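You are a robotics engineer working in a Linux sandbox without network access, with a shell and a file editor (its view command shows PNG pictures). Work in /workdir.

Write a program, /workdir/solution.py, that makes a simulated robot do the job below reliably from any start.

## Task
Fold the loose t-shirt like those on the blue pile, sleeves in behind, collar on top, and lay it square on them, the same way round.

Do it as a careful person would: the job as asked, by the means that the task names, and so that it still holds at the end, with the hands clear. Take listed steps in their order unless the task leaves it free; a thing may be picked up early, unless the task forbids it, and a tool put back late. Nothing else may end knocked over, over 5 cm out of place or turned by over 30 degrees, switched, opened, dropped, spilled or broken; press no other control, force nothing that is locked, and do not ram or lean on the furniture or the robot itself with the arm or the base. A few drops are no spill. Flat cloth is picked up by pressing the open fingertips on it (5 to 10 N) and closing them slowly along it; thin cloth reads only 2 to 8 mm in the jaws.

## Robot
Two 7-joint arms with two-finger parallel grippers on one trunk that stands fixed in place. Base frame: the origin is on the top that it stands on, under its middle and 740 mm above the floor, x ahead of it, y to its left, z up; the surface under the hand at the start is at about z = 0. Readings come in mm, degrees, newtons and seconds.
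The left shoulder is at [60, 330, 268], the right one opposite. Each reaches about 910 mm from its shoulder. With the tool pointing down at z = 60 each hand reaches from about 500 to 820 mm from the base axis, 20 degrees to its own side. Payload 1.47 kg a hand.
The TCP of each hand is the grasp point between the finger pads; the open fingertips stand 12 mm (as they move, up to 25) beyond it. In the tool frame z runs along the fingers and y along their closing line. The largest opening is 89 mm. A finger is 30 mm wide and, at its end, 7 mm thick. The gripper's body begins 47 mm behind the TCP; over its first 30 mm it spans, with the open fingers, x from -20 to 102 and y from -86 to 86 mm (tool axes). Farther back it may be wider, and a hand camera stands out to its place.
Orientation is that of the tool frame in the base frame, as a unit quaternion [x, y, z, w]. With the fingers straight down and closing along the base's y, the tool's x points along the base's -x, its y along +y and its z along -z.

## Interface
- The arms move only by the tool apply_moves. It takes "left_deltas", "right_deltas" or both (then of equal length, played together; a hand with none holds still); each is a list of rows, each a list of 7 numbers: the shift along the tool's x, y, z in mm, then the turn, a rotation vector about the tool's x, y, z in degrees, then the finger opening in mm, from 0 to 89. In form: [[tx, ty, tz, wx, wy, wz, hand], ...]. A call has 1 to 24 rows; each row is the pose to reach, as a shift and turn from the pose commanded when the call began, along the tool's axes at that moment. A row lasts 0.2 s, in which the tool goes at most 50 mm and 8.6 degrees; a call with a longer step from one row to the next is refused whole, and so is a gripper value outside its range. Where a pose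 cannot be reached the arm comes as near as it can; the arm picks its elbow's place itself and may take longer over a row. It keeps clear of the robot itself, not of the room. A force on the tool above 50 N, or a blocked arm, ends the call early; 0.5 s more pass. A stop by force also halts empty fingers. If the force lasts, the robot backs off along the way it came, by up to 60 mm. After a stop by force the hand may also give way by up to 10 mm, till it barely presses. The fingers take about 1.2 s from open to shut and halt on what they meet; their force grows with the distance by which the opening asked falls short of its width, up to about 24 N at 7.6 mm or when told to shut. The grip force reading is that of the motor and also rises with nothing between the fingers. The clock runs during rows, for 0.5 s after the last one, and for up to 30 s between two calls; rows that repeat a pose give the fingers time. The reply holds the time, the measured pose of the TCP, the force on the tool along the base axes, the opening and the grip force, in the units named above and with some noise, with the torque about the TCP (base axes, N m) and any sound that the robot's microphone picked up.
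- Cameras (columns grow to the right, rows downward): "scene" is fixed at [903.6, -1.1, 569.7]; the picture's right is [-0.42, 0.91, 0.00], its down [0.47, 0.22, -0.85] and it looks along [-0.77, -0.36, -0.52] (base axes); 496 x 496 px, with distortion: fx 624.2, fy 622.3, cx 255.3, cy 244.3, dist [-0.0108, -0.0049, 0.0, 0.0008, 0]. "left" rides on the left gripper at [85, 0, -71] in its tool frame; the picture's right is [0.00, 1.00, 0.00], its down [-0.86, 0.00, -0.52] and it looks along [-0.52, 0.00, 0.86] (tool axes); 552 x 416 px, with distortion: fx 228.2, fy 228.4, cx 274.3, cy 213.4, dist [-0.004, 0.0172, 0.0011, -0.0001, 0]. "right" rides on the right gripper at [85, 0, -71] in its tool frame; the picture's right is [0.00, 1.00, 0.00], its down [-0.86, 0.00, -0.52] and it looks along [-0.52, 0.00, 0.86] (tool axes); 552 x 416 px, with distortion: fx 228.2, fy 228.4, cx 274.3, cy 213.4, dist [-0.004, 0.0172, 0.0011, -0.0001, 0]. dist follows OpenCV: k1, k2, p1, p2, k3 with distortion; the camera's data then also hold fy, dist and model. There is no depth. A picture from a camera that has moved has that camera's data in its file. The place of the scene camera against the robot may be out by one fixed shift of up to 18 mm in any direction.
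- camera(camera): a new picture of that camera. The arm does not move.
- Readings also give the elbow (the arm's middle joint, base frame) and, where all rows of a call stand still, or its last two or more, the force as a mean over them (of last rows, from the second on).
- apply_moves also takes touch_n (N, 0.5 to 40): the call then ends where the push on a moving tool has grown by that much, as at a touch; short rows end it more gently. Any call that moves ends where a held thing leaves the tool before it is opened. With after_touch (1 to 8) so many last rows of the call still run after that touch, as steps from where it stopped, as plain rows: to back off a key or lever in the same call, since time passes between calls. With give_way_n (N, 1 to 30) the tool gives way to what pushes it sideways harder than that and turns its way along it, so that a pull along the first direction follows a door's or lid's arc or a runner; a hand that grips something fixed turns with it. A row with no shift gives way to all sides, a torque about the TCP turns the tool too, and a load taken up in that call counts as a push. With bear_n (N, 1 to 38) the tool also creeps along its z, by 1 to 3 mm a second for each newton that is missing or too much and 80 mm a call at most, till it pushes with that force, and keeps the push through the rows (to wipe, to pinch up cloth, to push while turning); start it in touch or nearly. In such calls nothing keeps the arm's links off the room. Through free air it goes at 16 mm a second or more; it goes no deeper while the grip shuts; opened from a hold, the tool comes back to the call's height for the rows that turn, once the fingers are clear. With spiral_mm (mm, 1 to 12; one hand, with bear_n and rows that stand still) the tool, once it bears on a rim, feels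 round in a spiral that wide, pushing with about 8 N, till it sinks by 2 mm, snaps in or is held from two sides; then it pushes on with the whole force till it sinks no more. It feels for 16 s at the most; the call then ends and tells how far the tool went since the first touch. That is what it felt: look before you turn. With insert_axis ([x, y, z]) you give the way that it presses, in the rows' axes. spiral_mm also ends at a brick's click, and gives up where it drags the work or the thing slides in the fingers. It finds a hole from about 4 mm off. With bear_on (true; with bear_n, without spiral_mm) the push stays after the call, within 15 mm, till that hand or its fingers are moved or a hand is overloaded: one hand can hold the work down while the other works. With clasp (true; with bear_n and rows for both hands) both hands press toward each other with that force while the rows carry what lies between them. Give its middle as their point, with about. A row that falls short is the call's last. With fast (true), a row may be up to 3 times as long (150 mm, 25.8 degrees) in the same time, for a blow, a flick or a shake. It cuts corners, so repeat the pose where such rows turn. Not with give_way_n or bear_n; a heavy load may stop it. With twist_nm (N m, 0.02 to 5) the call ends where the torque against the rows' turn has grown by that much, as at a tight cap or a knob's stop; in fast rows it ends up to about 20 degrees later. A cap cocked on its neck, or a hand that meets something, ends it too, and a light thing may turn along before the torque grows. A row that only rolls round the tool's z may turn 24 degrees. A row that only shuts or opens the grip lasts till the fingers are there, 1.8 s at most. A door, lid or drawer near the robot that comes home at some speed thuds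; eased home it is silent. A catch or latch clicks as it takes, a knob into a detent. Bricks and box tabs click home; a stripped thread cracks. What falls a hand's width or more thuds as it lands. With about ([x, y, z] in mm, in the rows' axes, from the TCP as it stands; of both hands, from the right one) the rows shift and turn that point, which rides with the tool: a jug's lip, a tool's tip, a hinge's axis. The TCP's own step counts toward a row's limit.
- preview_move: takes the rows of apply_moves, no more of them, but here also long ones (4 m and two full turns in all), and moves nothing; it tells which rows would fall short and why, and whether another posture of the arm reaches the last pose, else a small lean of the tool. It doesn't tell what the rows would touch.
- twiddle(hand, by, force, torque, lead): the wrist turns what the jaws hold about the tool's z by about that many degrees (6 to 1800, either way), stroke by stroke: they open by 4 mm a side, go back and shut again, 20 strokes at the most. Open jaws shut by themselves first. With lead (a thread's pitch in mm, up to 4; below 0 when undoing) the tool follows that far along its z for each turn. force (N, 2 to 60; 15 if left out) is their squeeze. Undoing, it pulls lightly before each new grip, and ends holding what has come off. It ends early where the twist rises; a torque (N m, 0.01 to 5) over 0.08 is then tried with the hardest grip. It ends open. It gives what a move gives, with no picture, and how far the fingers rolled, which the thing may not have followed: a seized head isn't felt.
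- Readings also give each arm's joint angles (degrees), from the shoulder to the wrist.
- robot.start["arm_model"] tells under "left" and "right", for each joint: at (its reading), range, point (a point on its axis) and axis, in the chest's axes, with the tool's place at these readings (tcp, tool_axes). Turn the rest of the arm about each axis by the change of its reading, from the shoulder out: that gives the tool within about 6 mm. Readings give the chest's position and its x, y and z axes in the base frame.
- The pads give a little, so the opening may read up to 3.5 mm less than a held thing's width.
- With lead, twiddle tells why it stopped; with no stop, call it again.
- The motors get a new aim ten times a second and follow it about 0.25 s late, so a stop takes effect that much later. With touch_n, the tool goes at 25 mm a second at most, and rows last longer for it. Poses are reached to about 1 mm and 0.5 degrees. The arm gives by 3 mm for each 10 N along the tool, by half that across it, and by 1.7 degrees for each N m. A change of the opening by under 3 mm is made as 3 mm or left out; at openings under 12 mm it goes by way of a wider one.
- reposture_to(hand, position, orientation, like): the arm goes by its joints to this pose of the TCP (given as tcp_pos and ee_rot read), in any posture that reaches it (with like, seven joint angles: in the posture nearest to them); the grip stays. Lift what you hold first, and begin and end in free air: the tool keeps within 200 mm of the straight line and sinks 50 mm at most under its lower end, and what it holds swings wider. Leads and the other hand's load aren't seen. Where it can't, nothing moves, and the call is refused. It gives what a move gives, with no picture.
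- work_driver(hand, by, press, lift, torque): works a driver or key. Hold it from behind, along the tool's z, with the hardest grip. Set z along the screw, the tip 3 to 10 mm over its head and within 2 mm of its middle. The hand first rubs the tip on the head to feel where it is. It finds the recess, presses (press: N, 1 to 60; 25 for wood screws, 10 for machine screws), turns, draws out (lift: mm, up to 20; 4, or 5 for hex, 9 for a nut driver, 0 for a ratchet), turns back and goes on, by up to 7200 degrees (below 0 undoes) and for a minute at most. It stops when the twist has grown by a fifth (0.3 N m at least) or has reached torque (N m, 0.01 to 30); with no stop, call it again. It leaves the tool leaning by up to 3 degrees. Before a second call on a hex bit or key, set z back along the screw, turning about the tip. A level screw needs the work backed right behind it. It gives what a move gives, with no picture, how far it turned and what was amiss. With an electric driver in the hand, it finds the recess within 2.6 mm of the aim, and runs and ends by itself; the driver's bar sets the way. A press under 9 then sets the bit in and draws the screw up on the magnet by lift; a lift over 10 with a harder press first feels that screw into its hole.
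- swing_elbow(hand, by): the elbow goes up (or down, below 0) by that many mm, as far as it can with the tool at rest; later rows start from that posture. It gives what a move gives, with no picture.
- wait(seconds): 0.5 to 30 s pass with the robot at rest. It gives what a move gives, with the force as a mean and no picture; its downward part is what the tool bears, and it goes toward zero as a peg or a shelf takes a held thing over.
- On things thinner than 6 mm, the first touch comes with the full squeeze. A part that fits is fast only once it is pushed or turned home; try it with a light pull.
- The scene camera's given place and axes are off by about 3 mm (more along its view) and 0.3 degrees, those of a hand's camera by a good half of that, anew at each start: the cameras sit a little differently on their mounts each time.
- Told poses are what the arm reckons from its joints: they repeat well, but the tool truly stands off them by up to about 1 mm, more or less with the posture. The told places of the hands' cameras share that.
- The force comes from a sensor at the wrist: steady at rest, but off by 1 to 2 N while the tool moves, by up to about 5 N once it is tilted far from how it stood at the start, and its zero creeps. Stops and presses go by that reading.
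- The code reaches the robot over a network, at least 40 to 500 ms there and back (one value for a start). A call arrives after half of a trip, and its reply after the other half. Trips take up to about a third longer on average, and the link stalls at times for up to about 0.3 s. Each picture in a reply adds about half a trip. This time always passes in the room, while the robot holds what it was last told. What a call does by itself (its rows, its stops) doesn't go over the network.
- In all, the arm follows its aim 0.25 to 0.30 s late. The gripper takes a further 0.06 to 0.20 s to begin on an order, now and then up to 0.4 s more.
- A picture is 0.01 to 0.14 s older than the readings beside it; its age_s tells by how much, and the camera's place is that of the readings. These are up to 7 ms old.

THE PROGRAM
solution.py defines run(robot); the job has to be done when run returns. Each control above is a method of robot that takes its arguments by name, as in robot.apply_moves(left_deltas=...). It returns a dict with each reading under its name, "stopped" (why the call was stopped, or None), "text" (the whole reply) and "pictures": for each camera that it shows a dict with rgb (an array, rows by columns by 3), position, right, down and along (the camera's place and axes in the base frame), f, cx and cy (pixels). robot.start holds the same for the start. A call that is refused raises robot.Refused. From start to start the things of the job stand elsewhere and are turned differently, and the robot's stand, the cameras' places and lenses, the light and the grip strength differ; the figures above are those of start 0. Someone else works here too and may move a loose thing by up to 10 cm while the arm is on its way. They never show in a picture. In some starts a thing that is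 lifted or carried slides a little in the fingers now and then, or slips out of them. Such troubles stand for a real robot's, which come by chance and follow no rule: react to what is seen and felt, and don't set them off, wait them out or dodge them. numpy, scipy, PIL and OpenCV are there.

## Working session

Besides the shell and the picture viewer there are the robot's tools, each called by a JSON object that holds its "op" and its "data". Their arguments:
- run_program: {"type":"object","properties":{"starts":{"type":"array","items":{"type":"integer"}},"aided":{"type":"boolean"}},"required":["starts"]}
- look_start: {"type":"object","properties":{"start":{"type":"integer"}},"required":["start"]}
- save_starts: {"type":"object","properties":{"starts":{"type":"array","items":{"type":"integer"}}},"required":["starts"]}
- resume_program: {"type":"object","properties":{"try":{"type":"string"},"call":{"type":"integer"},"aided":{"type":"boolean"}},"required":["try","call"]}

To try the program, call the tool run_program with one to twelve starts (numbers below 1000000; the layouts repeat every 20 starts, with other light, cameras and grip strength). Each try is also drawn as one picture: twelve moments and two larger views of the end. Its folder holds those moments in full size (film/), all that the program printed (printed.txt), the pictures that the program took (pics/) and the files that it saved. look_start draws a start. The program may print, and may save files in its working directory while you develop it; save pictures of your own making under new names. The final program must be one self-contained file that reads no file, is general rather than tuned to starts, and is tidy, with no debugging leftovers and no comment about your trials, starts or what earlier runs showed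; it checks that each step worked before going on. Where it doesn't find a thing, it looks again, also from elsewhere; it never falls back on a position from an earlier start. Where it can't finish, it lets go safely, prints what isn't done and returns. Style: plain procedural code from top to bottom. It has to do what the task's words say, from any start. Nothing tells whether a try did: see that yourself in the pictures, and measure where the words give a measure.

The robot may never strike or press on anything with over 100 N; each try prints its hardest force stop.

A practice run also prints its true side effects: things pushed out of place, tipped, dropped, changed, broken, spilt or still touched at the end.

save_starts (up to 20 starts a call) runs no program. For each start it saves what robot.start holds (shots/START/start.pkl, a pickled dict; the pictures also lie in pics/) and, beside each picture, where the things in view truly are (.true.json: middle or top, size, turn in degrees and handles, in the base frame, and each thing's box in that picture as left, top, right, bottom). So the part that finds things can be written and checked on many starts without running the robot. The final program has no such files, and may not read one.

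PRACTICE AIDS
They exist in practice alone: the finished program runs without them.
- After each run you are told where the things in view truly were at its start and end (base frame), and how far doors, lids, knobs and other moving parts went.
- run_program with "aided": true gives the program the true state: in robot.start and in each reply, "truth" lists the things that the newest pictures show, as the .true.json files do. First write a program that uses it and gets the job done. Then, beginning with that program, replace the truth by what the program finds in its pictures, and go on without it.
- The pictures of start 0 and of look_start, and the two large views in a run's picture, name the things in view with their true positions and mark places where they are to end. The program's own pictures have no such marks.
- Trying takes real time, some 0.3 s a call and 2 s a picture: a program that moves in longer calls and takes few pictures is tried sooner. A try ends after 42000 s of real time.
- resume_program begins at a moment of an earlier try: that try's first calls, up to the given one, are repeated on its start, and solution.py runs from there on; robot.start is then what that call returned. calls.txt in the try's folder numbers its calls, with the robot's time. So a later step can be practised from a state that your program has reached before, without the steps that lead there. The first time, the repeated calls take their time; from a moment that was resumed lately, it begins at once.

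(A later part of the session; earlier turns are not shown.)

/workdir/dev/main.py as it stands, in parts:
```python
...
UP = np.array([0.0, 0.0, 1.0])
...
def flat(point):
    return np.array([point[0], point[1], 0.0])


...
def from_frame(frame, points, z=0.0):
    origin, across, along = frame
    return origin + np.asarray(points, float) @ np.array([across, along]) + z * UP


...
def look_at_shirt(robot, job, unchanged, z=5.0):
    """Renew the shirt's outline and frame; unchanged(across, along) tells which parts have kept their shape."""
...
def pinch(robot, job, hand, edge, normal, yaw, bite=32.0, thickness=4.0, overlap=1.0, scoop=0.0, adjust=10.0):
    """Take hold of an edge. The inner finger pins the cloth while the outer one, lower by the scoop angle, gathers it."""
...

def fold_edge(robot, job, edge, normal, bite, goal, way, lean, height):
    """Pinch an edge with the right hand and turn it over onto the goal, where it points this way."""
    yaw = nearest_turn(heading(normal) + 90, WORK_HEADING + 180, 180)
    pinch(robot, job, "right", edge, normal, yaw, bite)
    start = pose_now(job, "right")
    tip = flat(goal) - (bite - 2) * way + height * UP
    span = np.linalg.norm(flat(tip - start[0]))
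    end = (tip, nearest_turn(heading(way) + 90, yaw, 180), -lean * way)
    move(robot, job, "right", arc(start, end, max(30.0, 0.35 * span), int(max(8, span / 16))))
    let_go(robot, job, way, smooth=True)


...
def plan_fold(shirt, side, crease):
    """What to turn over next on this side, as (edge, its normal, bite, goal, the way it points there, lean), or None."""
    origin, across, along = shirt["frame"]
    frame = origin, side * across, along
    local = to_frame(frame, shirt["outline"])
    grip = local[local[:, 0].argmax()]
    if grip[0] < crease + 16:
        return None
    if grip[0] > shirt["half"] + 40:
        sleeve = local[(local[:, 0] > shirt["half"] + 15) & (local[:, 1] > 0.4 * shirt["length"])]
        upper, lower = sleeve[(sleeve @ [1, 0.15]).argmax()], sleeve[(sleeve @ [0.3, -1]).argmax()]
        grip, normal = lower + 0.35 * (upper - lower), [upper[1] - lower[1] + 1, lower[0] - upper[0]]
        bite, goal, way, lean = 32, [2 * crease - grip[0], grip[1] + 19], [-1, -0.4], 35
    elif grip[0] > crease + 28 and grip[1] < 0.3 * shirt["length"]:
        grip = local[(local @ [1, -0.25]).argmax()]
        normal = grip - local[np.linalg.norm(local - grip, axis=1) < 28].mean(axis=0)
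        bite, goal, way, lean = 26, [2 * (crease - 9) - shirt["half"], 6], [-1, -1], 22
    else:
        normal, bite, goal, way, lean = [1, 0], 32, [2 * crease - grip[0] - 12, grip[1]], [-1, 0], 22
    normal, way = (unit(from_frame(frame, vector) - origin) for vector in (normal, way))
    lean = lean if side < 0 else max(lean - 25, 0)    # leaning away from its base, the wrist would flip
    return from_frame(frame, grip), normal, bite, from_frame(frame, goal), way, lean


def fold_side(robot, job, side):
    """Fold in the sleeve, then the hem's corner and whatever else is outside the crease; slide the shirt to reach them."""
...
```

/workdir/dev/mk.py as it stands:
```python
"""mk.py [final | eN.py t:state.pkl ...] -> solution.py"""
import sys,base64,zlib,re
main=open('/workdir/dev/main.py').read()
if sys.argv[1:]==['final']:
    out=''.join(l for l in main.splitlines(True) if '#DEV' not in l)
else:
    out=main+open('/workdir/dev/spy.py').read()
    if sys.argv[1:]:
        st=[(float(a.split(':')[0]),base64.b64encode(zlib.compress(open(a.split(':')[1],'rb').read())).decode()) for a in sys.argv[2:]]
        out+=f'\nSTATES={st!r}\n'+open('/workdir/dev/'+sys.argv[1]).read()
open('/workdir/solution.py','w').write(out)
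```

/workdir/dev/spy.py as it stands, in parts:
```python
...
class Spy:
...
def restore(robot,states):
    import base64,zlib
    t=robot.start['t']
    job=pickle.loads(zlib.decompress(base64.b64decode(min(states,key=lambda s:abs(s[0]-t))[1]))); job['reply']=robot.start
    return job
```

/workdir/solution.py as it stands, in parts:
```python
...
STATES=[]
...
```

View /workdir/dev/v.png

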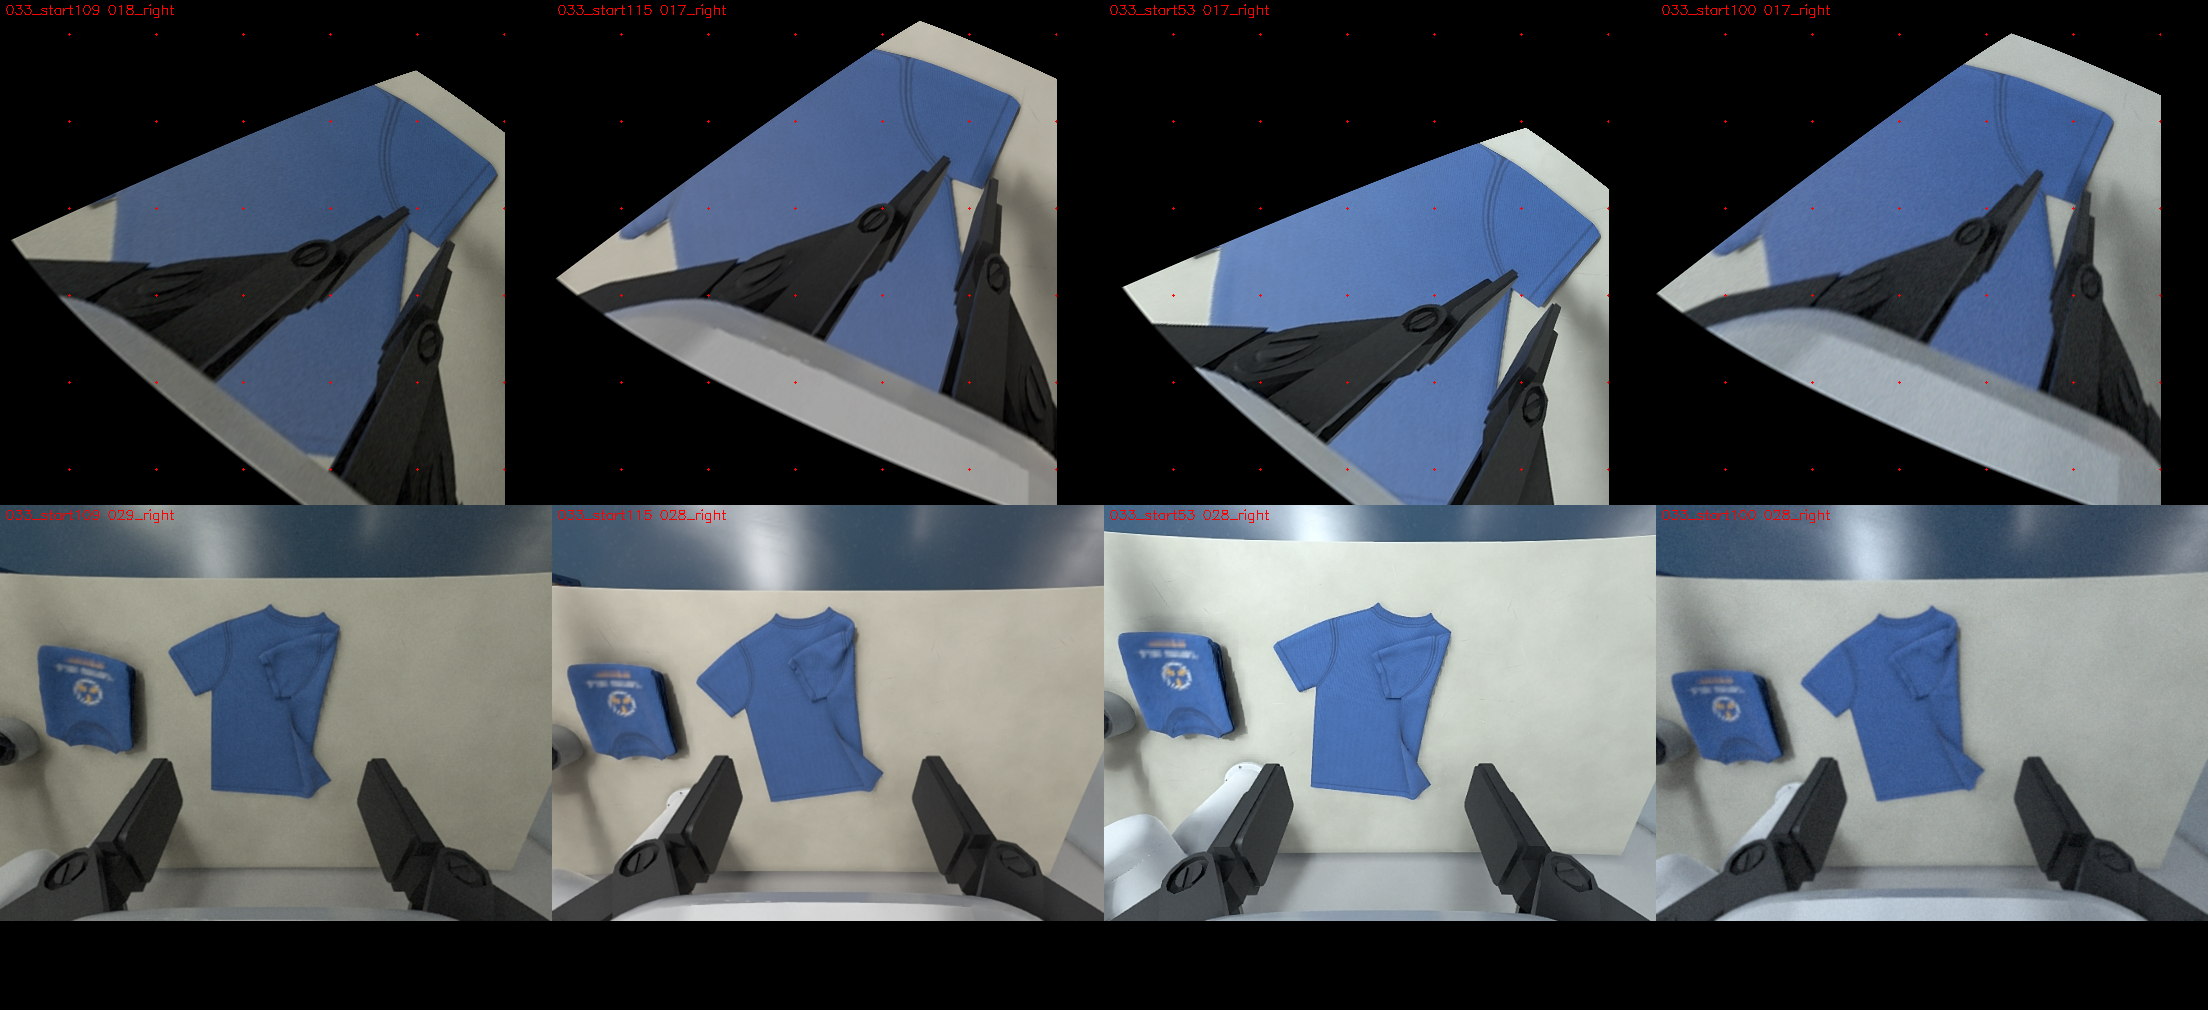

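```bash
cd /workdir; python3 dev/w.py 033_109:R8 033_115:R8 033_53:R8 033_100:R8 033_106:R8 033_112:R8  cols=3
```

```text
(no output)
```

View /workdir/dev/v.png

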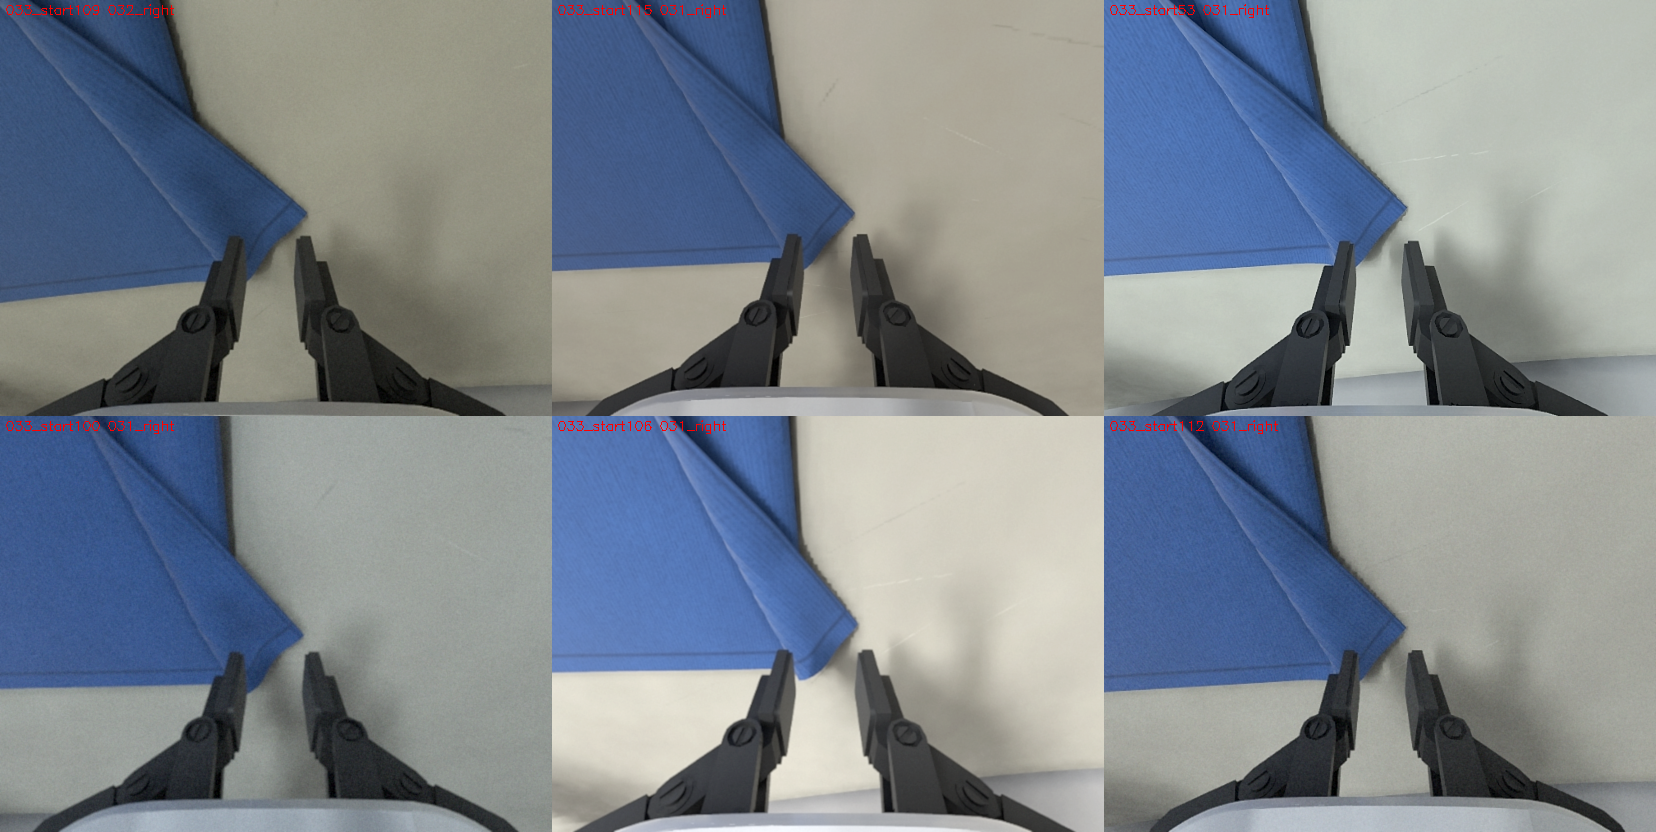

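```bash
cd /workdir; sed -n 572,582p dev/main.py; for s in 115 53 109; do ls runs/033_start$s/*.pkl; sed -n 26,34p runs/033_start$s/calls.txt | cut -c1-120; done; cat dev/stats.py | head -30
```

```text
# ---------------------------------------------------------------- the steps of the job

def plan_fold(shirt, side, crease):
    """What to turn over next on this side, as (edge, its normal, bite, goal, the way it points there, lean), or None."""
    origin, across, along = shirt["frame"]
    frame = origin, side * across, along
    local = to_frame(frame, shirt["outline"])
    grip = local[local[:, 0].argmax()]
    if grip[0] < crease + 16:
        return None
runs/033_start115/state_get_ready.pkl
runs/033_start115/state_make_strip.pkl
runs/033_start115/state_strip.pkl
26 48.2 s apply_moves
27 49.7 s apply_moves
28 52.2 s apply_moves
29 56.0 s apply_moves
30 57.5 s apply_moves
31 59.7 s reposture_to
32 59.7 s camera
33 60.2 s camera
34 63.8 s apply_moves
runs/033_start53/state_get_ready.pkl
runs/033_start53/state_make_strip.pkl
runs/033_start53/state_strip.pkl
26 48.1 s apply_moves
27 49.4 s apply_moves
28 56.0 s apply_moves
29 57.5 s apply_moves
30 59.5 s apply_moves
31 61.1 s apply_moves
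32 62.7 s reposture_to
33 62.8 s camera
34 63.3 s camera
runs/033_start109/state_get_ready.pkl
runs/033_start109/state_make_strip.pkl
runs/033_start109/state_strip.pkl
26 54.2 s apply_moves
27 55.9 s apply_moves
28 58.5 s apply_moves
29 61.1 s apply_moves
30 63.5 s apply_moves
31 65.5 s apply_moves
32 67.9 s reposture_to
33 68.3 s camera
34 69.5 s camera
import re,sys,glob,collections
for run in sys.argv[1:]:
  for d in sorted(glob.glob(f'/workdir/runs/{run}*')):
    eb=collections.OrderedDict();j6={}
    for l in open(d+'/printed.txt'):
        m=re.match(r' *(\d+) (\S+) +t=\S+ r \((.*?)\).*q=\[(.*?)\] eb=(-?\d+)',l)
        if m and m[2]!='finale':
            q=eval(m[4]);eb[m[2]]=min(eb.get(m[2],(0,)),(int(m[5]),q[1],q[2]));j6[m[2]]=min(j6.get(m[2],999),q[5])
    print(d[-11:],'eb',{k[:9]:v for k,v in eb.items() if v[0]<-235},'j6',{k[:9]:v for k,v in j6.items() if v<22})
```

```bash
cd /workdir; python3 - <<'E'
s=open('dev/main.py').read()
s=s.replace('''def fold_edge(robot, job, edge, normal, bite, goal, way, lean, height):''','''def fold_edge(robot, job, edge, normal, bite, scoop, goal, way, lean, height):''')
s=s.replace('''    pinch(robot, job, "right", edge, normal, yaw, bite)
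''','''    pinch(robot, job, "right", edge, normal, yaw, bite, scoop=scoop)
''')
s=s.replace('''    """What to turn over next on this side, as (edge, its normal, bite, goal, the way it points there, lean), or None."""''','''    """What to turn over next on this side: (edge, its normal, bite, scoop, goal, its way there, lean), or None."""''')
s=s.replace('''        bite, goal, way, lean = 32, [2 * crease - grip[0], grip[1] + 19], [-1, -0.4], 35''','''        bite, scoop, goal, way, lean = 32, 0, [2 * crease - grip[0], grip[1] + 18], [-1, -0.4], 35''')
s=s.replace('''        bite, goal, way, lean = 26, [2 * (crease - 9) - shirt["half"], 6], [-1, -1], 22''','''        bite, scoop, goal, way, lean = 27, 8, [2 * (crease - 8) - shirt["half"], 6], [-1, -1], 22''')
s=s.replace('''        normal, bite, goal, way, lean = [1, 0], 32, [2 * crease - grip[0] - 12, grip[1]], [-1, 0], 22''','''        normal = [1, 0]
        bite, scoop, goal, way, lean = 32, 8, [2 * crease - grip[0] - 12, grip[1]], [-1, 0], 22''')
s=s.replace('''    lean = lean if side < 0 else max(lean - 25, 0)    # leaning away from its base, the wrist would flip
    return from_frame(frame, grip), normal, bite, from_frame(frame, goal), way, lean''','''    scoop, lean = (0, lean) if side < 0 else (scoop, max(lean - 25, 0))    # pointing away from its base, the wrist flips
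    return from_frame(frame, grip), normal, bite, scoop, from_frame(frame, goal), way, lean''')
open('dev/main.py','w').write(s)
E
cat > dev/e19.py <<'E'
def run(robot):
    job=restore(robot,STATES);robot=Spy(robot,job)
    look_at_shirt(robot, job, lambda across, along: across < 60)
    fold_side(robot,job,1)
E
grep -n "take_posture\|## o" runs/033_start115/printed.txt | cut -c1-80 | head -14
for s in 115 53 109; do sed -n 20,24p runs/033_start$s/calls.txt; done
```

```text
1:  1 take_posture  t=2.7 l (63,488,319.8) Fz=-0.3 w=88.7 gf=0.1 q=[5, -28, 0, 1
2:  2 take_posture  t=7.4 r (620,150,395.1) Fz=0.3 w=88.7 gf=0.1 q=[-19, -4, 13,
3:## o=(649,-146) hd=53.5 fit=0.0 v=-1..445 top=8.0 15:-164/162 65:-164/163 115:
4:  4 take_posture  t=11.9 r (173,149,289.9) Fz=-0.1 w=88.7 gf=0.0 q=[52, -7, 18
5:  6 take_posture  t=13.3 r (176,239,289.7) Fz=0.3 w=88.7 gf=0.2 q=[58, 10, 10,
6:  8 take_posture  t=14.8 r (175,123,289.7) Fz=0.0 w=88.7 gf=0.0 q=[55, -12, 16
8: 10 take_posture  t=19.2 r (638,177,395.2) Fz=0.0 w=88.7 gf=0.1 q=[10, 2, -15,
9:## o=(650,-145) hd=53.5 fit=0.7 v=0..445 top=8.0 15:-163/162 65:-164/162 115:-
18: 20 take_posture  t=41.3 r (590,148,170.3) Fz=0.0 w=88.7 gf=0.0 q=[9, 1, -6, 
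19: 21 take_posture  t=42.9 r (638,177,395.3) Fz=0.0 w=88.7 gf=0.1 q=[5, 2, -9, 
20:## o=(652,-144) hd=53.4 fit=0.6 v=-1..444 top=30.0 15:-163/112 65:-163/120 11
28: 30 take_posture  t=57.5 r (725,-18,169.3) Fz=-0.2 w=88.7 gf=0.0 q=[-7, 4, -1
29: 31 take_posture  t=59.7 r (640,178,394.3) Fz=-0.1 w=88.7 gf=0.2 q=[3, 2, -8,
30:## o=(652,-143) hd=53.5 fit=0.4 v=2..444 top=32.0 15:-163/102 65:-164/129 115
20 41.3 s apply_moves
21 42.9 s reposture_to
22 43.0 s camera
23 43.5 s camera
24 47.1 s apply_moves
20 42.0 s apply_moves
21 43.4 s reposture_to
22 43.5 s camera
23 44.0 s camera
24 46.9 s apply_moves
20 45.4 s apply_moves
21 47.3 s reposture_to
22 47.7 s camera
23 48.8 s camera
24 52.2 s apply_moves
```

```bash
cd /workdir; python3 dev/mk.py e19.py 42.9:runs/033_start115/state_get_ready.pkl 43.45:runs/033_start53/state_get_ready.pkl 47.3:runs/033_start109/state_get_ready.pkl; python3 -c "import ast;ast.parse(open('solution.py').read())"
```

```text
(no output)
```

{"op": "resume_program", "data": {"try": "033_start115", "call": 21}}

```text
start 115: the program ran to its end; ended at 85 s after 24 calls; force stops 0; side effects: none; picture: runs/034_start115/film.png
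truly, at the start (base frame, mm): blue t-shirt middle [492.0, -379.0, 2.0], its own corners (two of the hem, then the upper outer ends) [[487.0, -665.0, 2.0], [220.0, -466.0, 2.0], [357.0, -137.0, 3.0], [763.0, -438.0, 3.0]], the middle of its top edge [612.0, -217.0, 2.0], 100% lying open; folded blue t-shirt middle [196.0, -85.0, 31.0], turned 134.0 degrees; folded blue t-shirt middle [182.0, -86.0, 10.0], turned 131.0 degrees
truly, at the end (base frame, mm): blue t-shirt middle [470.0, -362.0, 4.0], its own corners (two of the hem, then the upper outer ends) [[403.0, -575.0, 16.0], [222.0, -465.0, 2.0], [362.0, -138.0, 2.0], [540.0, -259.0, 18.0]], the middle of its top edge [615.0, -220.0, 2.0], 80% lying open
 13 take_posture  t=44.0 r (638,177,394.5) Fz=-0.3 w=88.7 gf=0.0 q=[5, 2, -9, 86, 10, 85, -50] eb=-149  
## o=(652,-144) hd=53.3 fit=0.6 v=-2..444 top=8.0 15:-163/111 65:-163/120 115:-163/88 165:-164/88 215:-164/87 265:-214/87 315:-245/90 365:-216/95 415:-118/92
 16 pinch         t=48.3 r (761,-81,50.7) Fz=0.0 w=27.3 gf=0.0 q=[-14, 24, -20, 112, 12, 53, -87] eb=-122  
  edge offset 3.0 bare 0
 18 pinch         t=49.5 r (764,-81,8.7) Fz=0.2 w=27.3 gf=0.1 q=[-16, 30, -18, 112, 14, 49, -88] eb=-114  
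 19 pinch         t=50.7 r (765,-81,4.6) Fz=2.0 w=27.3 gf=0.1 q=[-16, 30, -18, 112, 14, 48, -88] eb=-113 stopped in row 3 (right hand): the force on the tool changed by as muc 
 20 pinch         t=53.3 r (753,-80,1.7) Fz=8.2 w=0.0 gf=22.5 q=[-16, 28, -18, 115, 14, 47, -89] eb=-115  
Looking again: the right hand holds no cloth
 21 rise          t=57.0 r (752,-81,125.0) Fz=-0.2 w=31.9 gf=0.0 q=[-14, 16, -20, 110, 8, 63, -84] eb=-141  
 22 take_posture  t=58.5 r (724,-16,170.7) Fz=-0.2 w=88.7 gf=0.0 q=[-9, 11, -17, 108, 6, 69, -74] eb=-141  
 23 take_posture  t=60.5 r (641,179,394.1) Fz=0.0 w=88.7 gf=0.1 q=[3, 3, -7, 85, 10, 85, -50] eb=-146  
## o=(652,-143) hd=53.4 fit=0.4 v=1..444 top=8.0 15:-163/105 65:-163/118 115:-164/88 165:-164/88 215:-164/87 265:-215/87 315:-245/91 365:-216/94 415:-117/92
 26 pinch         t=64.8 r (759,-77,51.5) Fz=-0.1 w=27.3 gf=0.1 q=[-16, 23, -18, 113, 10, 53, -91] eb=-125  
  edge offset 1.0 bare 0
 28 pinch         t=66.0 r (759,-77,8.5) Fz=0.1 w=27.3 gf=0.1 q=[-17, 29, -16, 113, 12, 48, -92] eb=-116  
 29 pinch         t=67.2 r (760,-77,4.3) Fz=1.3 w=27.3 gf=0.1 q=[-17, 29, -16, 113, 12, 48, -92] eb=-115 stopped in row 3 (right hand): the force on the tool changed by as muc 
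 30 pinch         t=73.8 r (750,-78,2.0) Fz=6.9 w=2.5 gf=12.2 q=[-17, 28, -16, 116, 12, 46, -94] eb=-119  
 31 fold_edge     t=76.0 r (683,-115,9.7) Fz=0.9 w=1.9 gf=12.2 q=[-22, 11, -12, 140, 4, 29, -136] eb=-158  
 32 let_go        t=79.9 r (659,-147,69.3) Fz=0.1 w=30.1 gf=0.1 q=[-24, -3, -14, 145, -2, 38, -136] eb=-190  
 33 take_posture  t=81.6 r (653,-66,170.3) Fz=0.1 w=88.7 gf=0.1 q=[-18, -12, -8, 135, -2, 56, -123] eb=-202  
 34 take_posture  t=84.0 r (641,179,394.6) Fz=-0.1 w=88.7 gf=0.0 q=[-9, 3, 5, 85, 9, 85, -50] eb=-148  
## o=(651,-144) hd=53.2 fit=0.4 v=2..444 top=8.0 15:-164/88 65:-164/89 115:-164/88 165:-164/87 215:-164/88 265:-214/88 315:-246/91 365:-217/95 415:-119/92
```

{"op": "resume_program", "data": {"try": "033_start53", "call": 21}}

```text
start 53: the program ran to its end; ended at 100 s after 34 calls; force stops 0; side effects: none; picture: runs/035_start53/film.png
truly, at the start (base frame, mm): blue t-shirt middle [441.0, -434.0, 2.0], its own corners (two of the hem, then the upper outer ends) [[358.0, -707.0, 2.0], [156.0, -441.0, 2.0], [380.0, -164.0, 3.0], [685.0, -565.0, 3.0]], the middle of its top edge [603.0, -311.0, 2.0], 100% lying open; folded blue t-shirt middle [175.0, -93.0, 31.0], turned 134.0 degrees; folded blue t-shirt middle [161.0, -94.0, 10.0], turned 131.0 degrees
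truly, at the end (base frame, mm): blue t-shirt middle [423.0, -413.0, 4.0], its own corners (two of the hem, then the upper outer ends) [[304.0, -599.0, 21.0], [155.0, -440.0, 2.0], [385.0, -166.0, 2.0], [515.0, -330.0, 15.0]], the middle of its top edge [602.0, -321.0, 2.0], 80% lying open
-124,170.1) Fz=0.2 w=88.8 gf=0.0 q=[-38, -2, 1, 124, 2, 67, -74] eb=-185  
 23 take_posture  t=64.7 r (599,93,394.2) Fz=0.1 w=88.8 gf=0.1 q=[-28, -14, 15, 102, 14, 86, -59] eb=-185  
## o=(588,-229) hd=36.9 fit=0.2 v=1..450 top=8.0 15:-164/106 65:-165/124 115:-165/91 165:-166/91 215:-165/91 265:-214/91 315:-246/94 365:-223/99 415:-129/102
 26 pinch         t=69.1 r (715,-193,51.3) Fz=0.2 w=27.1 gf=0.2 q=[-41, 14, -5, 126, 4, 48, -84] eb=-188  
  edge offset -0.5 bare 0
 28 pinch         t=71.0 r (714,-195,8.8) Fz=0.3 w=27.1 gf=0.0 q=[-41, 19, -5, 127, 4, 42, -85] eb=-185  
 29 pinch         t=72.3 r (716,-194,4.0) Fz=1.8 w=27.1 gf=0.1 q=[-43, 20, -3, 127, 3, 42, -84] eb=-188 stopped in row 3 (right hand): the force on the tool changed by as muc 
 30 pinch         t=74.5 r (704,-193,1.6) Fz=6.7 w=0.0 gf=20.2 q=[-43, 18, -3, 130, 3, 40, -84] eb=-188  
Looking again: the right hand holds no cloth
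 31 rise          t=77.0 r (702,-193,126.5) Fz=-0.1 w=31.9 gf=0.1 q=[-42, 4, -4, 124, 2, 60, -83] eb=-191  
 32 take_posture  t=78.0 r (676,-120,169.8) Fz=0.3 w=88.0 gf=0.1 q=[-37, -3, 1, 125, 3, 66, -74] eb=-185  
 33 take_posture  t=80.1 r (600,92,393.9) Fz=0.5 w=88.8 gf=0.1 q=[-24, -14, 12, 102, 13, 85, -58] eb=-189  
## o=(588,-229) hd=36.8 fit=0.4 v=1..449 top=8.0 15:-164/105 65:-165/128 115:-165/90 165:-165/91 215:-166/90 265:-214/90 315:-247/94 365:-222/99 415:-129/101
 36 pinch         t=84.4 r (712,-186,49.7) Fz=0.1 w=27.1 gf=0.1 q=[-40, 13, -5, 127, 4, 48, -82] eb=-185  
  edge offset 0.5 bare 0
 38 pinch         t=85.6 r (713,-190,8.7) Fz=0.2 w=27.1 gf=0.0 q=[-40, 19, -5, 127, 5, 42, -82] eb=-184  
 39 pinch         t=86.8 r (713,-189,4.1) Fz=1.2 w=27.1 gf=0.1 q=[-40, 19, -5, 127, 5, 41, -83] eb=-183 stopped in row 3 (right hand): the force on the tool changed by as muc 
 40 pinch         t=89.2 r (703,-188,1.9) Fz=8.0 w=2.4 gf=25.2 q=[-40, 18, -5, 130, 5, 40, -83] eb=-184  
 41 fold_edge     t=91.5 r (625,-210,11.1) Fz=0.6 w=2.4 gf=24.9 q=[-44, 1, -4, 153, 0, 26, -130] eb=-194  
 42 let_go        t=95.5 r (594,-235,70.3) Fz=0.0 w=30.0 gf=0.1 q=[-46, -15, -7, 157, -3, 38, -132] eb=-197  
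 43 take_posture  t=96.7 r (595,-153,170.0) Fz=0.2 w=88.8 gf=0.1 q=[-41, -28, 3, 149, 1, 59, -121] eb=-195  
 44 take_posture  t=98.9 r (600,94,394.2) Fz=0.3 w=88.8 gf=0.1 q=[-34, -15, 20, 102, 15, 86, -60] eb=-179  
## o=(581,-232) hd=35.5 fit=0.8 v=-0..448 top=8.0 15:-163/90 65:-164/91 115:-166/93 165:-166/92 215:-166/92 265:-214/92 315:-246/96 365:-223/101 415:-127/103
```

{"op": "resume_program", "data": {"try": "033_start109", "call": 21}}

```text
start 109: the program ran to its end; ended at 76 s after 14 calls; force stops 0; side effects: none; picture: runs/036_start109/film.png
truly, at the start (base frame, mm): blue t-shirt middle [484.0, -398.0, 2.0], its own corners (two of the hem, then the upper outer ends) [[409.0, -673.0, 2.0], [200.0, -414.0, 2.0], [415.0, -129.0, 3.0], [732.0, -522.0, 3.0]], the middle of its top edge [642.0, -270.0, 2.0], 100% lying open; folded blue t-shirt middle [209.0, -87.0, 31.0], turned 123.0 degrees; folded blue t-shirt middle [194.0, -83.0, 10.0], turned 120.0 degrees
truly, at the end (base frame, mm): blue t-shirt middle [468.0, -371.0, 4.0], its own corners (two of the hem, then the upper outer ends) [[347.0, -556.0, 21.0], [205.0, -420.0, 2.0], [418.0, -131.0, 2.0], [546.0, -276.0, 18.0]], the middle of its top edge [644.0, -272.0, 2.0], 77% lying open
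 13 take_posture  t=48.5 r (601,157,395.0) Fz=-0.3 w=88.8 gf=0.1 q=[-21, -7, 16, 95, 11, 84, -50] eb=-171  
## o=(596,-164) hd=38.8 fit=0.8 v=-0..447 top=8.0 15:-162/103 65:-163/135 115:-164/92 165:-165/79 215:-165/80 265:-215/82 315:-246/85 365:-220/90 415:-123/89
 16 pinch         t=53.8 r (726,-118,49.0) Fz=-0.3 w=26.8 gf=0.0 q=[-35, 16, -2, 122, 4, 49, -75] eb=-169  
  edge offset 4.0 bare 0
 18 pinch         t=55.9 r (729,-118,9.5) Fz=0.0 w=26.8 gf=0.0 q=[-35, 22, -2, 122, 5, 44, -76] eb=-165  
 19 pinch         t=57.6 r (730,-117,4.5) Fz=1.4 w=26.8 gf=0.1 q=[-35, 22, -2, 122, 5, 43, -76] eb=-164 stopped in row 4 (right hand): the force on the tool changed by as muc 
 20 pinch         t=64.6 r (719,-115,1.8) Fz=6.9 w=2.0 gf=11.1 q=[-34, 21, -2, 126, 5, 41, -76] eb=-164  
 21 fold_edge     t=67.2 r (634,-145,10.7) Fz=0.4 w=0.8 gf=8.6 q=[-39, 3, 1, 151, 1, 26, -122] eb=-183  
Looking again: the right hand holds no cloth
 22 rise          t=69.6 r (634,-144,129.9) Fz=0.0 w=32.0 gf=0.0 q=[-38, -15, 0, 145, 0, 50, -122] eb=-194  
 23 take_posture  t=71.8 r (627,-68,169.6) Fz=0.1 w=88.8 gf=0.1 q=[-33, -16, 6, 139, 2, 57, -112] eb=-192  
 24 take_posture  t=74.2 r (605,159,395.2) Fz=-0.5 w=88.8 gf=0.1 q=[-19, -5, 15, 94, 10, 84, -50] eb=-169  
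## o=(599,-164) hd=39.2 fit=0.6 v=-1..446 top=8.0 15:-161/76 65:-163/81 115:-164/81 165:-165/79 215:-165/80 265:-216/81 315:-246/85 365:-221/90 415:-122/89
```

```bash
cd /workdir; python3 - <<'E'
s=open('dev/main.py').read()
s=s.replace('bite, scoop, goal, way, lean, height','bite, overlap, goal, way, lean, height')
s=s.replace('yaw, bite, scoop=scoop)','yaw, bite, overlap=overlap)')
s=s.replace('(edge, its normal, bite, scoop, goal,','(edge, its normal, bite, overlap, goal,')
s=s.replace('bite, scoop, goal, way, lean = 32, 0,','bite, overlap, goal, way, lean = 32, 1,')
s=s.replace('bite, scoop, goal, way, lean = 27, 8,','bite, overlap, goal, way, lean = 26, 7,')
s=s.replace('bite, scoop, goal, way, lean = 32, 8,','bite, overlap, goal, way, lean = 32, 1,')
s=s.replace('''    scoop, lean = (0, lean) if side < 0 else (scoop, max(lean - 25, 0))    # pointing away from its base, the wrist flips
    return from_frame(frame, grip), normal, bite, scoop,''','''    lean = lean if side < 0 else max(lean - 25, 0)    # leaning away from its base, the wrist would flip
    return from_frame(frame, grip), normal, bite, overlap,''')
s=s.replace('tip = flat(goal) - (bite - 2) * way + height * UP','tip = flat(goal) - (bite + overlap - 3) * way + height * UP')
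open('dev/main.py','w').write(s)
E
python3 dev/mk.py e19.py 42.9:runs/033_start115/state_get_ready.pkl 43.45:runs/033_start53/state_get_ready.pkl 47.3:runs/033_start109/state_get_ready.pkl; grep -n "overlap\|scoop" dev/main.py
```

```text
452:def pinch(robot, job, hand, edge, normal, yaw, bite=32.0, thickness=4.0, overlap=1.0, scoop=0.0, adjust=10.0):
453:    """Take hold of an edge. The inner finger pins the cloth while the outer one, lower by the scoop angle, gathers it."""
454:    centre, lean = flat(edge) - normal * (overlap + bite / 2), -scoop * normal
463:    inward = np.sin(np.radians(scoop)) * UP - np.cos(np.radians(scoop)) * normal
501:def fold_edge(robot, job, edge, normal, bite, overlap, goal, way, lean, height):
504:    pinch(robot, job, "right", edge, normal, yaw, bite, overlap=overlap)
506:    tip = flat(goal) - (bite + overlap - 3) * way + height * UP
576:    """What to turn over next on this side: (edge, its normal, bite, overlap, goal, its way there, lean), or None."""
587:        bite, overlap, goal, way, lean = 32, 1, [2 * crease - grip[0], grip[1] + 18], [-1, -0.4], 35
591:        bite, overlap, goal, way, lean = 26, 7, [2 * (crease - 8) - shirt["half"], 6], [-1, -1], 22
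594:        bite, overlap, goal, way, lean = 32, 1, [2 * crease - grip[0] - 12, grip[1]], [-1, 0], 22
597:    return from_frame(frame, grip), normal, bite, overlap, from_frame(frame, goal), way, lean
733:                         bite=40, thickness=14, overlap=-1, scoop=12, adjust=0)
```

{"op": "resume_program", "data": {"try": "033_start115", "call": 21}}

```text
start 115: the program ran to its end; ended at 63 s after 14 calls; force stops 0; side effects: none; picture: runs/037_start115/film.png
truly, at the start (base frame, mm): blue t-shirt middle [492.0, -379.0, 2.0], its own corners (two of the hem, then the upper outer ends) [[487.0, -665.0, 2.0], [220.0, -466.0, 2.0], [357.0, -137.0, 3.0], [763.0, -438.0, 3.0]], the middle of its top edge [612.0, -217.0, 2.0], 100% lying open; folded blue t-shirt middle [196.0, -85.0, 31.0], turned 134.0 degrees; folded blue t-shirt middle [182.0, -86.0, 10.0], turned 131.0 degrees
truly, at the end (base frame, mm): blue t-shirt middle [472.0, -362.0, 4.0], its own corners (two of the hem, then the upper outer ends) [[432.0, -583.0, 14.0], [224.0, -467.0, 2.0], [361.0, -138.0, 2.0], [539.0, -260.0, 19.0]], the middle of its top edge [615.0, -219.0, 2.0], 80% lying open
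 13 take_posture  t=44.0 r (638,177,394.5) Fz=-0.3 w=88.7 gf=0.0 q=[5, 2, -9, 86, 10, 85, -50] eb=-149  
## o=(652,-144) hd=53.3 fit=0.6 v=-1..444 top=8.0 15:-163/111 65:-163/120 115:-163/88 165:-164/88 215:-164/87 265:-214/87 315:-245/90 365:-216/95 415:-118/92
 16 pinch         t=48.4 r (755,-81,50.8) Fz=0.3 w=26.4 gf=0.0 q=[-12, 18, -20, 123, 9, 41, -84] eb=-131  
  edge offset 3.0 bare 0
 18 pinch         t=49.7 r (759,-80,8.7) Fz=0.2 w=26.4 gf=0.2 q=[-14, 24, -18, 122, 12, 36, -86] eb=-120  
 19 pinch         t=50.9 r (759,-80,3.3) Fz=1.6 w=26.4 gf=0.1 q=[-14, 25, -18, 122, 13, 35, -86] eb=-118 stopped in row 3 (right hand): the force on the tool changed by as muc 
 20 pinch         t=53.5 r (749,-80,2.0) Fz=6.0 w=1.2 gf=27.5 q=[-14, 23, -18, 125, 13, 33, -87] eb=-122  
 21 fold_edge     t=55.7 r (687,-111,11.0) Fz=0.4 w=0.3 gf=28.1 q=[-21, 12, -12, 139, 5, 30, -136] eb=-157  
Looking again: the right hand holds no cloth
 22 rise          t=58.4 r (687,-111,129.2) Fz=0.0 w=32.5 gf=0.0 q=[-20, -4, -13, 134, -1, 50, -132] eb=-189  
 23 take_posture  t=59.9 r (675,-38,170.3) Fz=0.1 w=88.7 gf=0.1 q=[-16, -6, -8, 129, -1, 57, -121] eb=-186  
 24 take_posture  t=62.1 r (640,180,395.2) Fz=0.0 w=88.7 gf=0.2 q=[-6, 3, 2, 85, 9, 84, -49] eb=-148  
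## o=(652,-143) hd=53.3 fit=0.4 v=1..443 top=8.0 15:-163/89 65:-163/90 115:-164/89 165:-164/88 215:-164/89 265:-214/88 315:-246/91 365:-215/95 415:-116/92
```

{"op": "resume_program", "data": {"try": "033_start53", "call": 21}}

```text
start 53: the program ran to its end; ended at 67 s after 14 calls; force stops 0; side effects: none; picture: runs/038_start53/film.png
truly, at the start (base frame, mm): blue t-shirt middle [441.0, -434.0, 2.0], its own corners (two of the hem, then the upper outer ends) [[358.0, -707.0, 2.0], [156.0, -441.0, 2.0], [380.0, -164.0, 3.0], [685.0, -565.0, 3.0]], the middle of its top edge [603.0, -311.0, 2.0], 100% lying open; folded blue t-shirt middle [175.0, -93.0, 31.0], turned 134.0 degrees; folded blue t-shirt middle [161.0, -94.0, 10.0], turned 131.0 degrees
truly, at the end (base frame, mm): blue t-shirt middle [425.0, -412.0, 4.0], its own corners (two of the hem, then the upper outer ends) [[321.0, -614.0, 19.0], [157.0, -441.0, 2.0], [383.0, -166.0, 2.0], [516.0, -328.0, 16.0]], the middle of its top edge [603.0, -317.0, 2.0], 80% lying open
 13 take_posture  t=44.3 r (597,93,394.6) Fz=0.4 w=88.8 gf=0.1 q=[-31, -15, 18, 103, 15, 86, -59] eb=-182  
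## o=(588,-230) hd=36.9 fit=0.7 v=-0..450 top=8.0 15:-164/118 65:-165/129 115:-165/92 165:-166/91 215:-166/90 265:-214/91 315:-247/94 365:-223/99 415:-129/102
 16 pinch         t=47.9 r (712,-196,48.5) Fz=0.3 w=25.6 gf=0.0 q=[-44, 9, -2, 135, 0, 37, -82] eb=-190  
  edge offset -0.5 bare 0
 18 pinch         t=49.0 r (713,-195,9.5) Fz=0.3 w=25.6 gf=0.1 q=[-43, 14, -2, 136, 1, 30, -82] eb=-189  
 19 pinch         t=50.4 r (713,-195,3.0) Fz=1.9 w=25.6 gf=0.0 q=[-44, 15, -2, 136, 2, 29, -83] eb=-190 stopped in row 4 (right hand): the force on the tool changed by as muc 
 20 pinch         t=57.0 r (704,-193,2.3) Fz=6.3 w=2.4 gf=4.9 q=[-43, 14, -2, 138, 1, 28, -82] eb=-189  
 21 fold_edge     t=59.3 r (628,-209,11.0) Fz=0.1 w=1.9 gf=5.2 q=[-47, 2, -1, 153, 0, 25, -130] eb=-194  
 22 let_go        t=62.5 r (596,-233,71.4) Fz=0.1 w=30.4 gf=0.0 q=[-48, -15, -4, 157, -2, 38, -133] eb=-193  
 23 take_posture  t=63.8 r (597,-151,169.6) Fz=0.2 w=88.3 gf=0.1 q=[-44, -27, 6, 148, 3, 58, -122] eb=-188  
 24 take_posture  t=65.8 r (599,93,395.0) Fz=0.3 w=88.3 gf=0.0 q=[-33, -15, 19, 102, 15, 86, -60] eb=-180  
## o=(586,-230) hd=36.5 fit=0.5 v=1..449 top=8.0 15:-165/94 65:-165/94 115:-166/92 165:-165/91 215:-166/91 265:-214/92 315:-247/96 365:-223/100 415:-128/103
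```

{"op": "resume_program", "data": {"try": "033_start109", "call": 21}}

```text
start 109: the program ran to its end; ended at 71 s after 14 calls; force stops 0; side effects: none; picture: runs/039_start109/film.png
truly, at the start (base frame, mm): blue t-shirt middle [484.0, -398.0, 2.0], its own corners (two of the hem, then the upper outer ends) [[409.0, -673.0, 2.0], [200.0, -414.0, 2.0], [415.0, -129.0, 3.0], [732.0, -522.0, 3.0]], the middle of its top edge [642.0, -270.0, 2.0], 100% lying open; folded blue t-shirt middle [209.0, -87.0, 31.0], turned 123.0 degrees; folded blue t-shirt middle [194.0, -83.0, 10.0], turned 120.0 degrees
truly, at the end (base frame, mm): blue t-shirt middle [468.0, -372.0, 5.0], its own corners (two of the hem, then the upper outer ends) [[371.0, -576.0, 24.0], [205.0, -420.0, 2.0], [418.0, -131.0, 2.0], [546.0, -276.0, 17.0]], the middle of its top edge [644.0, -272.0, 2.0], 77% lying open
 13 take_posture  t=48.5 r (601,157,395.0) Fz=-0.3 w=88.8 gf=0.1 q=[-21, -7, 16, 95, 11, 84, -50] eb=-171  
## o=(596,-165) hd=38.7 fit=0.7 v=0..447 top=8.0 15:-162/102 65:-164/135 115:-164/93 165:-165/78 215:-165/80 265:-216/82 315:-247/85 365:-221/89 415:-124/89
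 16 pinch         t=53.5 r (720,-117,49.0) Fz=0.0 w=26.0 gf=0.0 q=[-34, 11, -2, 132, 1, 38, -71] eb=-172  
  edge offset 4.0 bare 0
 18 pinch         t=55.6 r (723,-116,9.5) Fz=-0.2 w=26.0 gf=0.1 q=[-34, 17, -2, 132, 1, 32, -72] eb=-166  
 19 pinch         t=57.4 r (725,-117,2.6) Fz=1.9 w=26.0 gf=0.1 q=[-34, 18, -2, 132, 0, 30, -71] eb=-165 stopped in row 4 (right hand): the force on the tool changed by as muc 
 20 pinch         t=60.0 r (715,-115,1.8) Fz=7.0 w=1.2 gf=27.4 q=[-34, 16, -1, 135, 2, 28, -71] eb=-166  
 21 fold_edge     t=62.6 r (638,-142,11.0) Fz=0.3 w=0.4 gf=27.1 q=[-39, 4, 1, 150, 0, 27, -121] eb=-182  
Looking again: the right hand holds no cloth
 22 rise          t=64.9 r (639,-142,130.4) Fz=-0.3 w=31.6 gf=0.2 q=[-38, -14, 0, 144, 0, 50, -121] eb=-193  
 23 take_posture  t=67.1 r (630,-67,169.4) Fz=0.1 w=88.8 gf=0.0 q=[-33, -16, 6, 139, 2, 57, -112] eb=-192  
 24 take_posture  t=69.5 r (605,159,394.9) Fz=-0.7 w=88.8 gf=0.2 q=[-17, -6, 13, 94, 10, 83, -50] eb=-170  
## o=(598,-164) hd=39.0 fit=0.6 v=-1..446 top=8.0 15:-162/86 65:-163/81 115:-165/82 165:-165/81 215:-166/81 265:-216/82 315:-247/85 365:-221/90 415:-124/89
```

```bash
cd /workdir; sed -i 's/bite, overlap, goal, way, lean = 26, 7,/bite, overlap, goal, way, lean = 34, 5,/' dev/main.py
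python3 dev/mk.py e19.py 42.9:runs/033_start115/state_get_ready.pkl 43.45:runs/033_start53/state_get_ready.pkl 47.3:runs/033_start109/state_get_ready.pkl
```

```text
(no output)
```

{"op": "resume_program", "data": {"try": "033_start115", "call": 21}}

```text
start 115: the program ran to its end; ended at 64 s after 14 calls; force stops 0; side effects: none; picture: runs/040_start115/film.png
truly, at the start (base frame, mm): blue t-shirt middle [492.0, -379.0, 2.0], its own corners (two of the hem, then the upper outer ends) [[487.0, -665.0, 2.0], [220.0, -466.0, 2.0], [357.0, -137.0, 3.0], [763.0, -438.0, 3.0]], the middle of its top edge [612.0, -217.0, 2.0], 100% lying open; folded blue t-shirt middle [196.0, -85.0, 31.0], turned 134.0 degrees; folded blue t-shirt middle [182.0, -86.0, 10.0], turned 131.0 degrees
truly, at the end (base frame, mm): blue t-shirt middle [472.0, -362.0, 4.0], its own corners (two of the hem, then the upper outer ends) [[439.0, -568.0, 17.0], [225.0, -468.0, 2.0], [361.0, -138.0, 2.0], [539.0, -260.0, 19.0]], the middle of its top edge [615.0, -220.0, 2.0], 80% lying open
 13 take_posture  t=44.0 r (638,177,394.5) Fz=-0.3 w=88.7 gf=0.0 q=[5, 2, -9, 86, 10, 85, -50] eb=-149  
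## o=(652,-144) hd=53.3 fit=0.6 v=-1..444 top=8.0 15:-163/111 65:-163/120 115:-163/88 165:-164/88 215:-164/87 265:-214/87 315:-245/90 365:-216/95 415:-118/92
 16 pinch         t=48.3 r (754,-80,51.0) Fz=0.0 w=34.1 gf=0.0 q=[-12, 18, -20, 123, 10, 41, -84] eb=-132  
  edge offset 3.0 bare 0
 18 pinch         t=49.5 r (756,-82,8.9) Fz=0.3 w=34.1 gf=0.1 q=[-13, 23, -19, 123, 12, 35, -86] eb=-120  
 19 pinch         t=50.8 r (757,-80,4.1) Fz=1.8 w=34.1 gf=0.2 q=[-14, 24, -18, 123, 13, 35, -87] eb=-120 stopped in row 3 (right hand): the force on the tool changed by as muc 
 20 pinch         t=53.2 r (744,-81,2.7) Fz=7.0 w=1.9 gf=27.5 q=[-13, 22, -18, 127, 12, 32, -86] eb=-122  
 21 fold_edge     t=56.2 r (690,-106,10.0) Fz=0.7 w=1.9 gf=27.8 q=[-21, 13, -12, 138, 6, 30, -136] eb=-154  
 22 let_go        t=59.3 r (666,-138,70.2) Fz=-0.2 w=30.1 gf=0.1 q=[-23, -1, -15, 143, 0, 39, -135] eb=-187  
 23 take_posture  t=61.0 r (660,-58,169.9) Fz=0.0 w=88.3 gf=0.0 q=[-17, -10, -8, 133, -1, 57, -123] eb=-197  
 24 take_posture  t=63.3 r (640,180,395.4) Fz=-0.1 w=88.3 gf=0.0 q=[-8, 3, 4, 85, 9, 85, -49] eb=-148  
## o=(652,-143) hd=53.4 fit=0.5 v=1..443 top=8.0 15:-162/86 65:-163/89 115:-164/89 165:-165/89 215:-164/89 265:-215/89 315:-245/91 365:-216/95 415:-116/92
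```

{"op": "resume_program", "data": {"try": "033_start53", "call": 21}}

```text
start 53: the program ran to its end; ended at 62 s after 14 calls; force stops 0; side effects: none; picture: runs/041_start53/film.png
truly, at the start (base frame, mm): blue t-shirt middle [441.0, -434.0, 2.0], its own corners (two of the hem, then the upper outer ends) [[358.0, -707.0, 2.0], [156.0, -441.0, 2.0], [380.0, -164.0, 3.0], [685.0, -565.0, 3.0]], the middle of its top edge [603.0, -311.0, 2.0], 100% lying open; folded blue t-shirt middle [175.0, -93.0, 31.0], turned 134.0 degrees; folded blue t-shirt middle [161.0, -94.0, 10.0], turned 131.0 degrees
truly, at the end (base frame, mm): blue t-shirt middle [425.0, -412.0, 4.0], its own corners (two of the hem, then the upper outer ends) [[330.0, -600.0, 8.0], [157.0, -441.0, 2.0], [383.0, -166.0, 2.0], [514.0, -329.0, 16.0]], the middle of its top edge [603.0, -317.0, 2.0], 80% lying open
 13 take_posture  t=44.3 r (597,93,394.6) Fz=0.3 w=88.8 gf=0.1 q=[-31, -15, 18, 103, 15, 86, -59] eb=-182  
## o=(588,-230) hd=36.9 fit=0.7 v=-0..450 top=8.0 15:-164/118 65:-165/129 115:-165/92 165:-166/91 215:-166/90 265:-214/91 315:-247/94 365:-223/99 415:-129/102
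 16 pinch         t=47.9 r (710,-196,48.8) Fz=0.3 w=34.4 gf=0.0 q=[-44, 8, -2, 135, 1, 37, -82] eb=-190  
  edge offset 0.0 bare 0
 18 pinch         t=49.0 r (711,-195,9.2) Fz=0.6 w=34.4 gf=0.1 q=[-44, 14, -2, 136, 1, 30, -82] eb=-189  
 19 pinch         t=50.4 r (713,-195,3.3) Fz=1.8 w=34.4 gf=0.1 q=[-43, 15, -2, 136, 1, 29, -82] eb=-190 stopped in row 4 (right hand): the force on the tool changed by as muc 
 20 pinch         t=52.8 r (699,-194,2.8) Fz=6.8 w=1.9 gf=24.5 q=[-43, 13, -2, 139, 1, 27, -82] eb=-189  
 21 fold_edge     t=55.0 r (633,-204,11.2) Fz=0.5 w=1.6 gf=24.9 q=[-46, 2, 0, 152, 0, 26, -129] eb=-193  
 22 let_go        t=58.3 r (601,-228,70.9) Fz=0.0 w=30.0 gf=0.0 q=[-48, -14, -4, 156, -2, 38, -132] eb=-193  
 23 take_posture  t=59.5 r (601,-148,170.7) Fz=0.0 w=88.8 gf=0.1 q=[-43, -26, 5, 147, 3, 59, -122] eb=-189  
 24 take_posture  t=61.7 r (599,93,395.3) Fz=0.4 w=88.8 gf=0.0 q=[-33, -15, 19, 102, 15, 86, -60] eb=-179  
## o=(585,-231) hd=36.4 fit=0.5 v=0..449 top=8.0 15:-165/92 65:-165/91 115:-164/92 165:-165/91 215:-165/92 265:-214/93 315:-247/96 365:-223/100 415:-129/102
```

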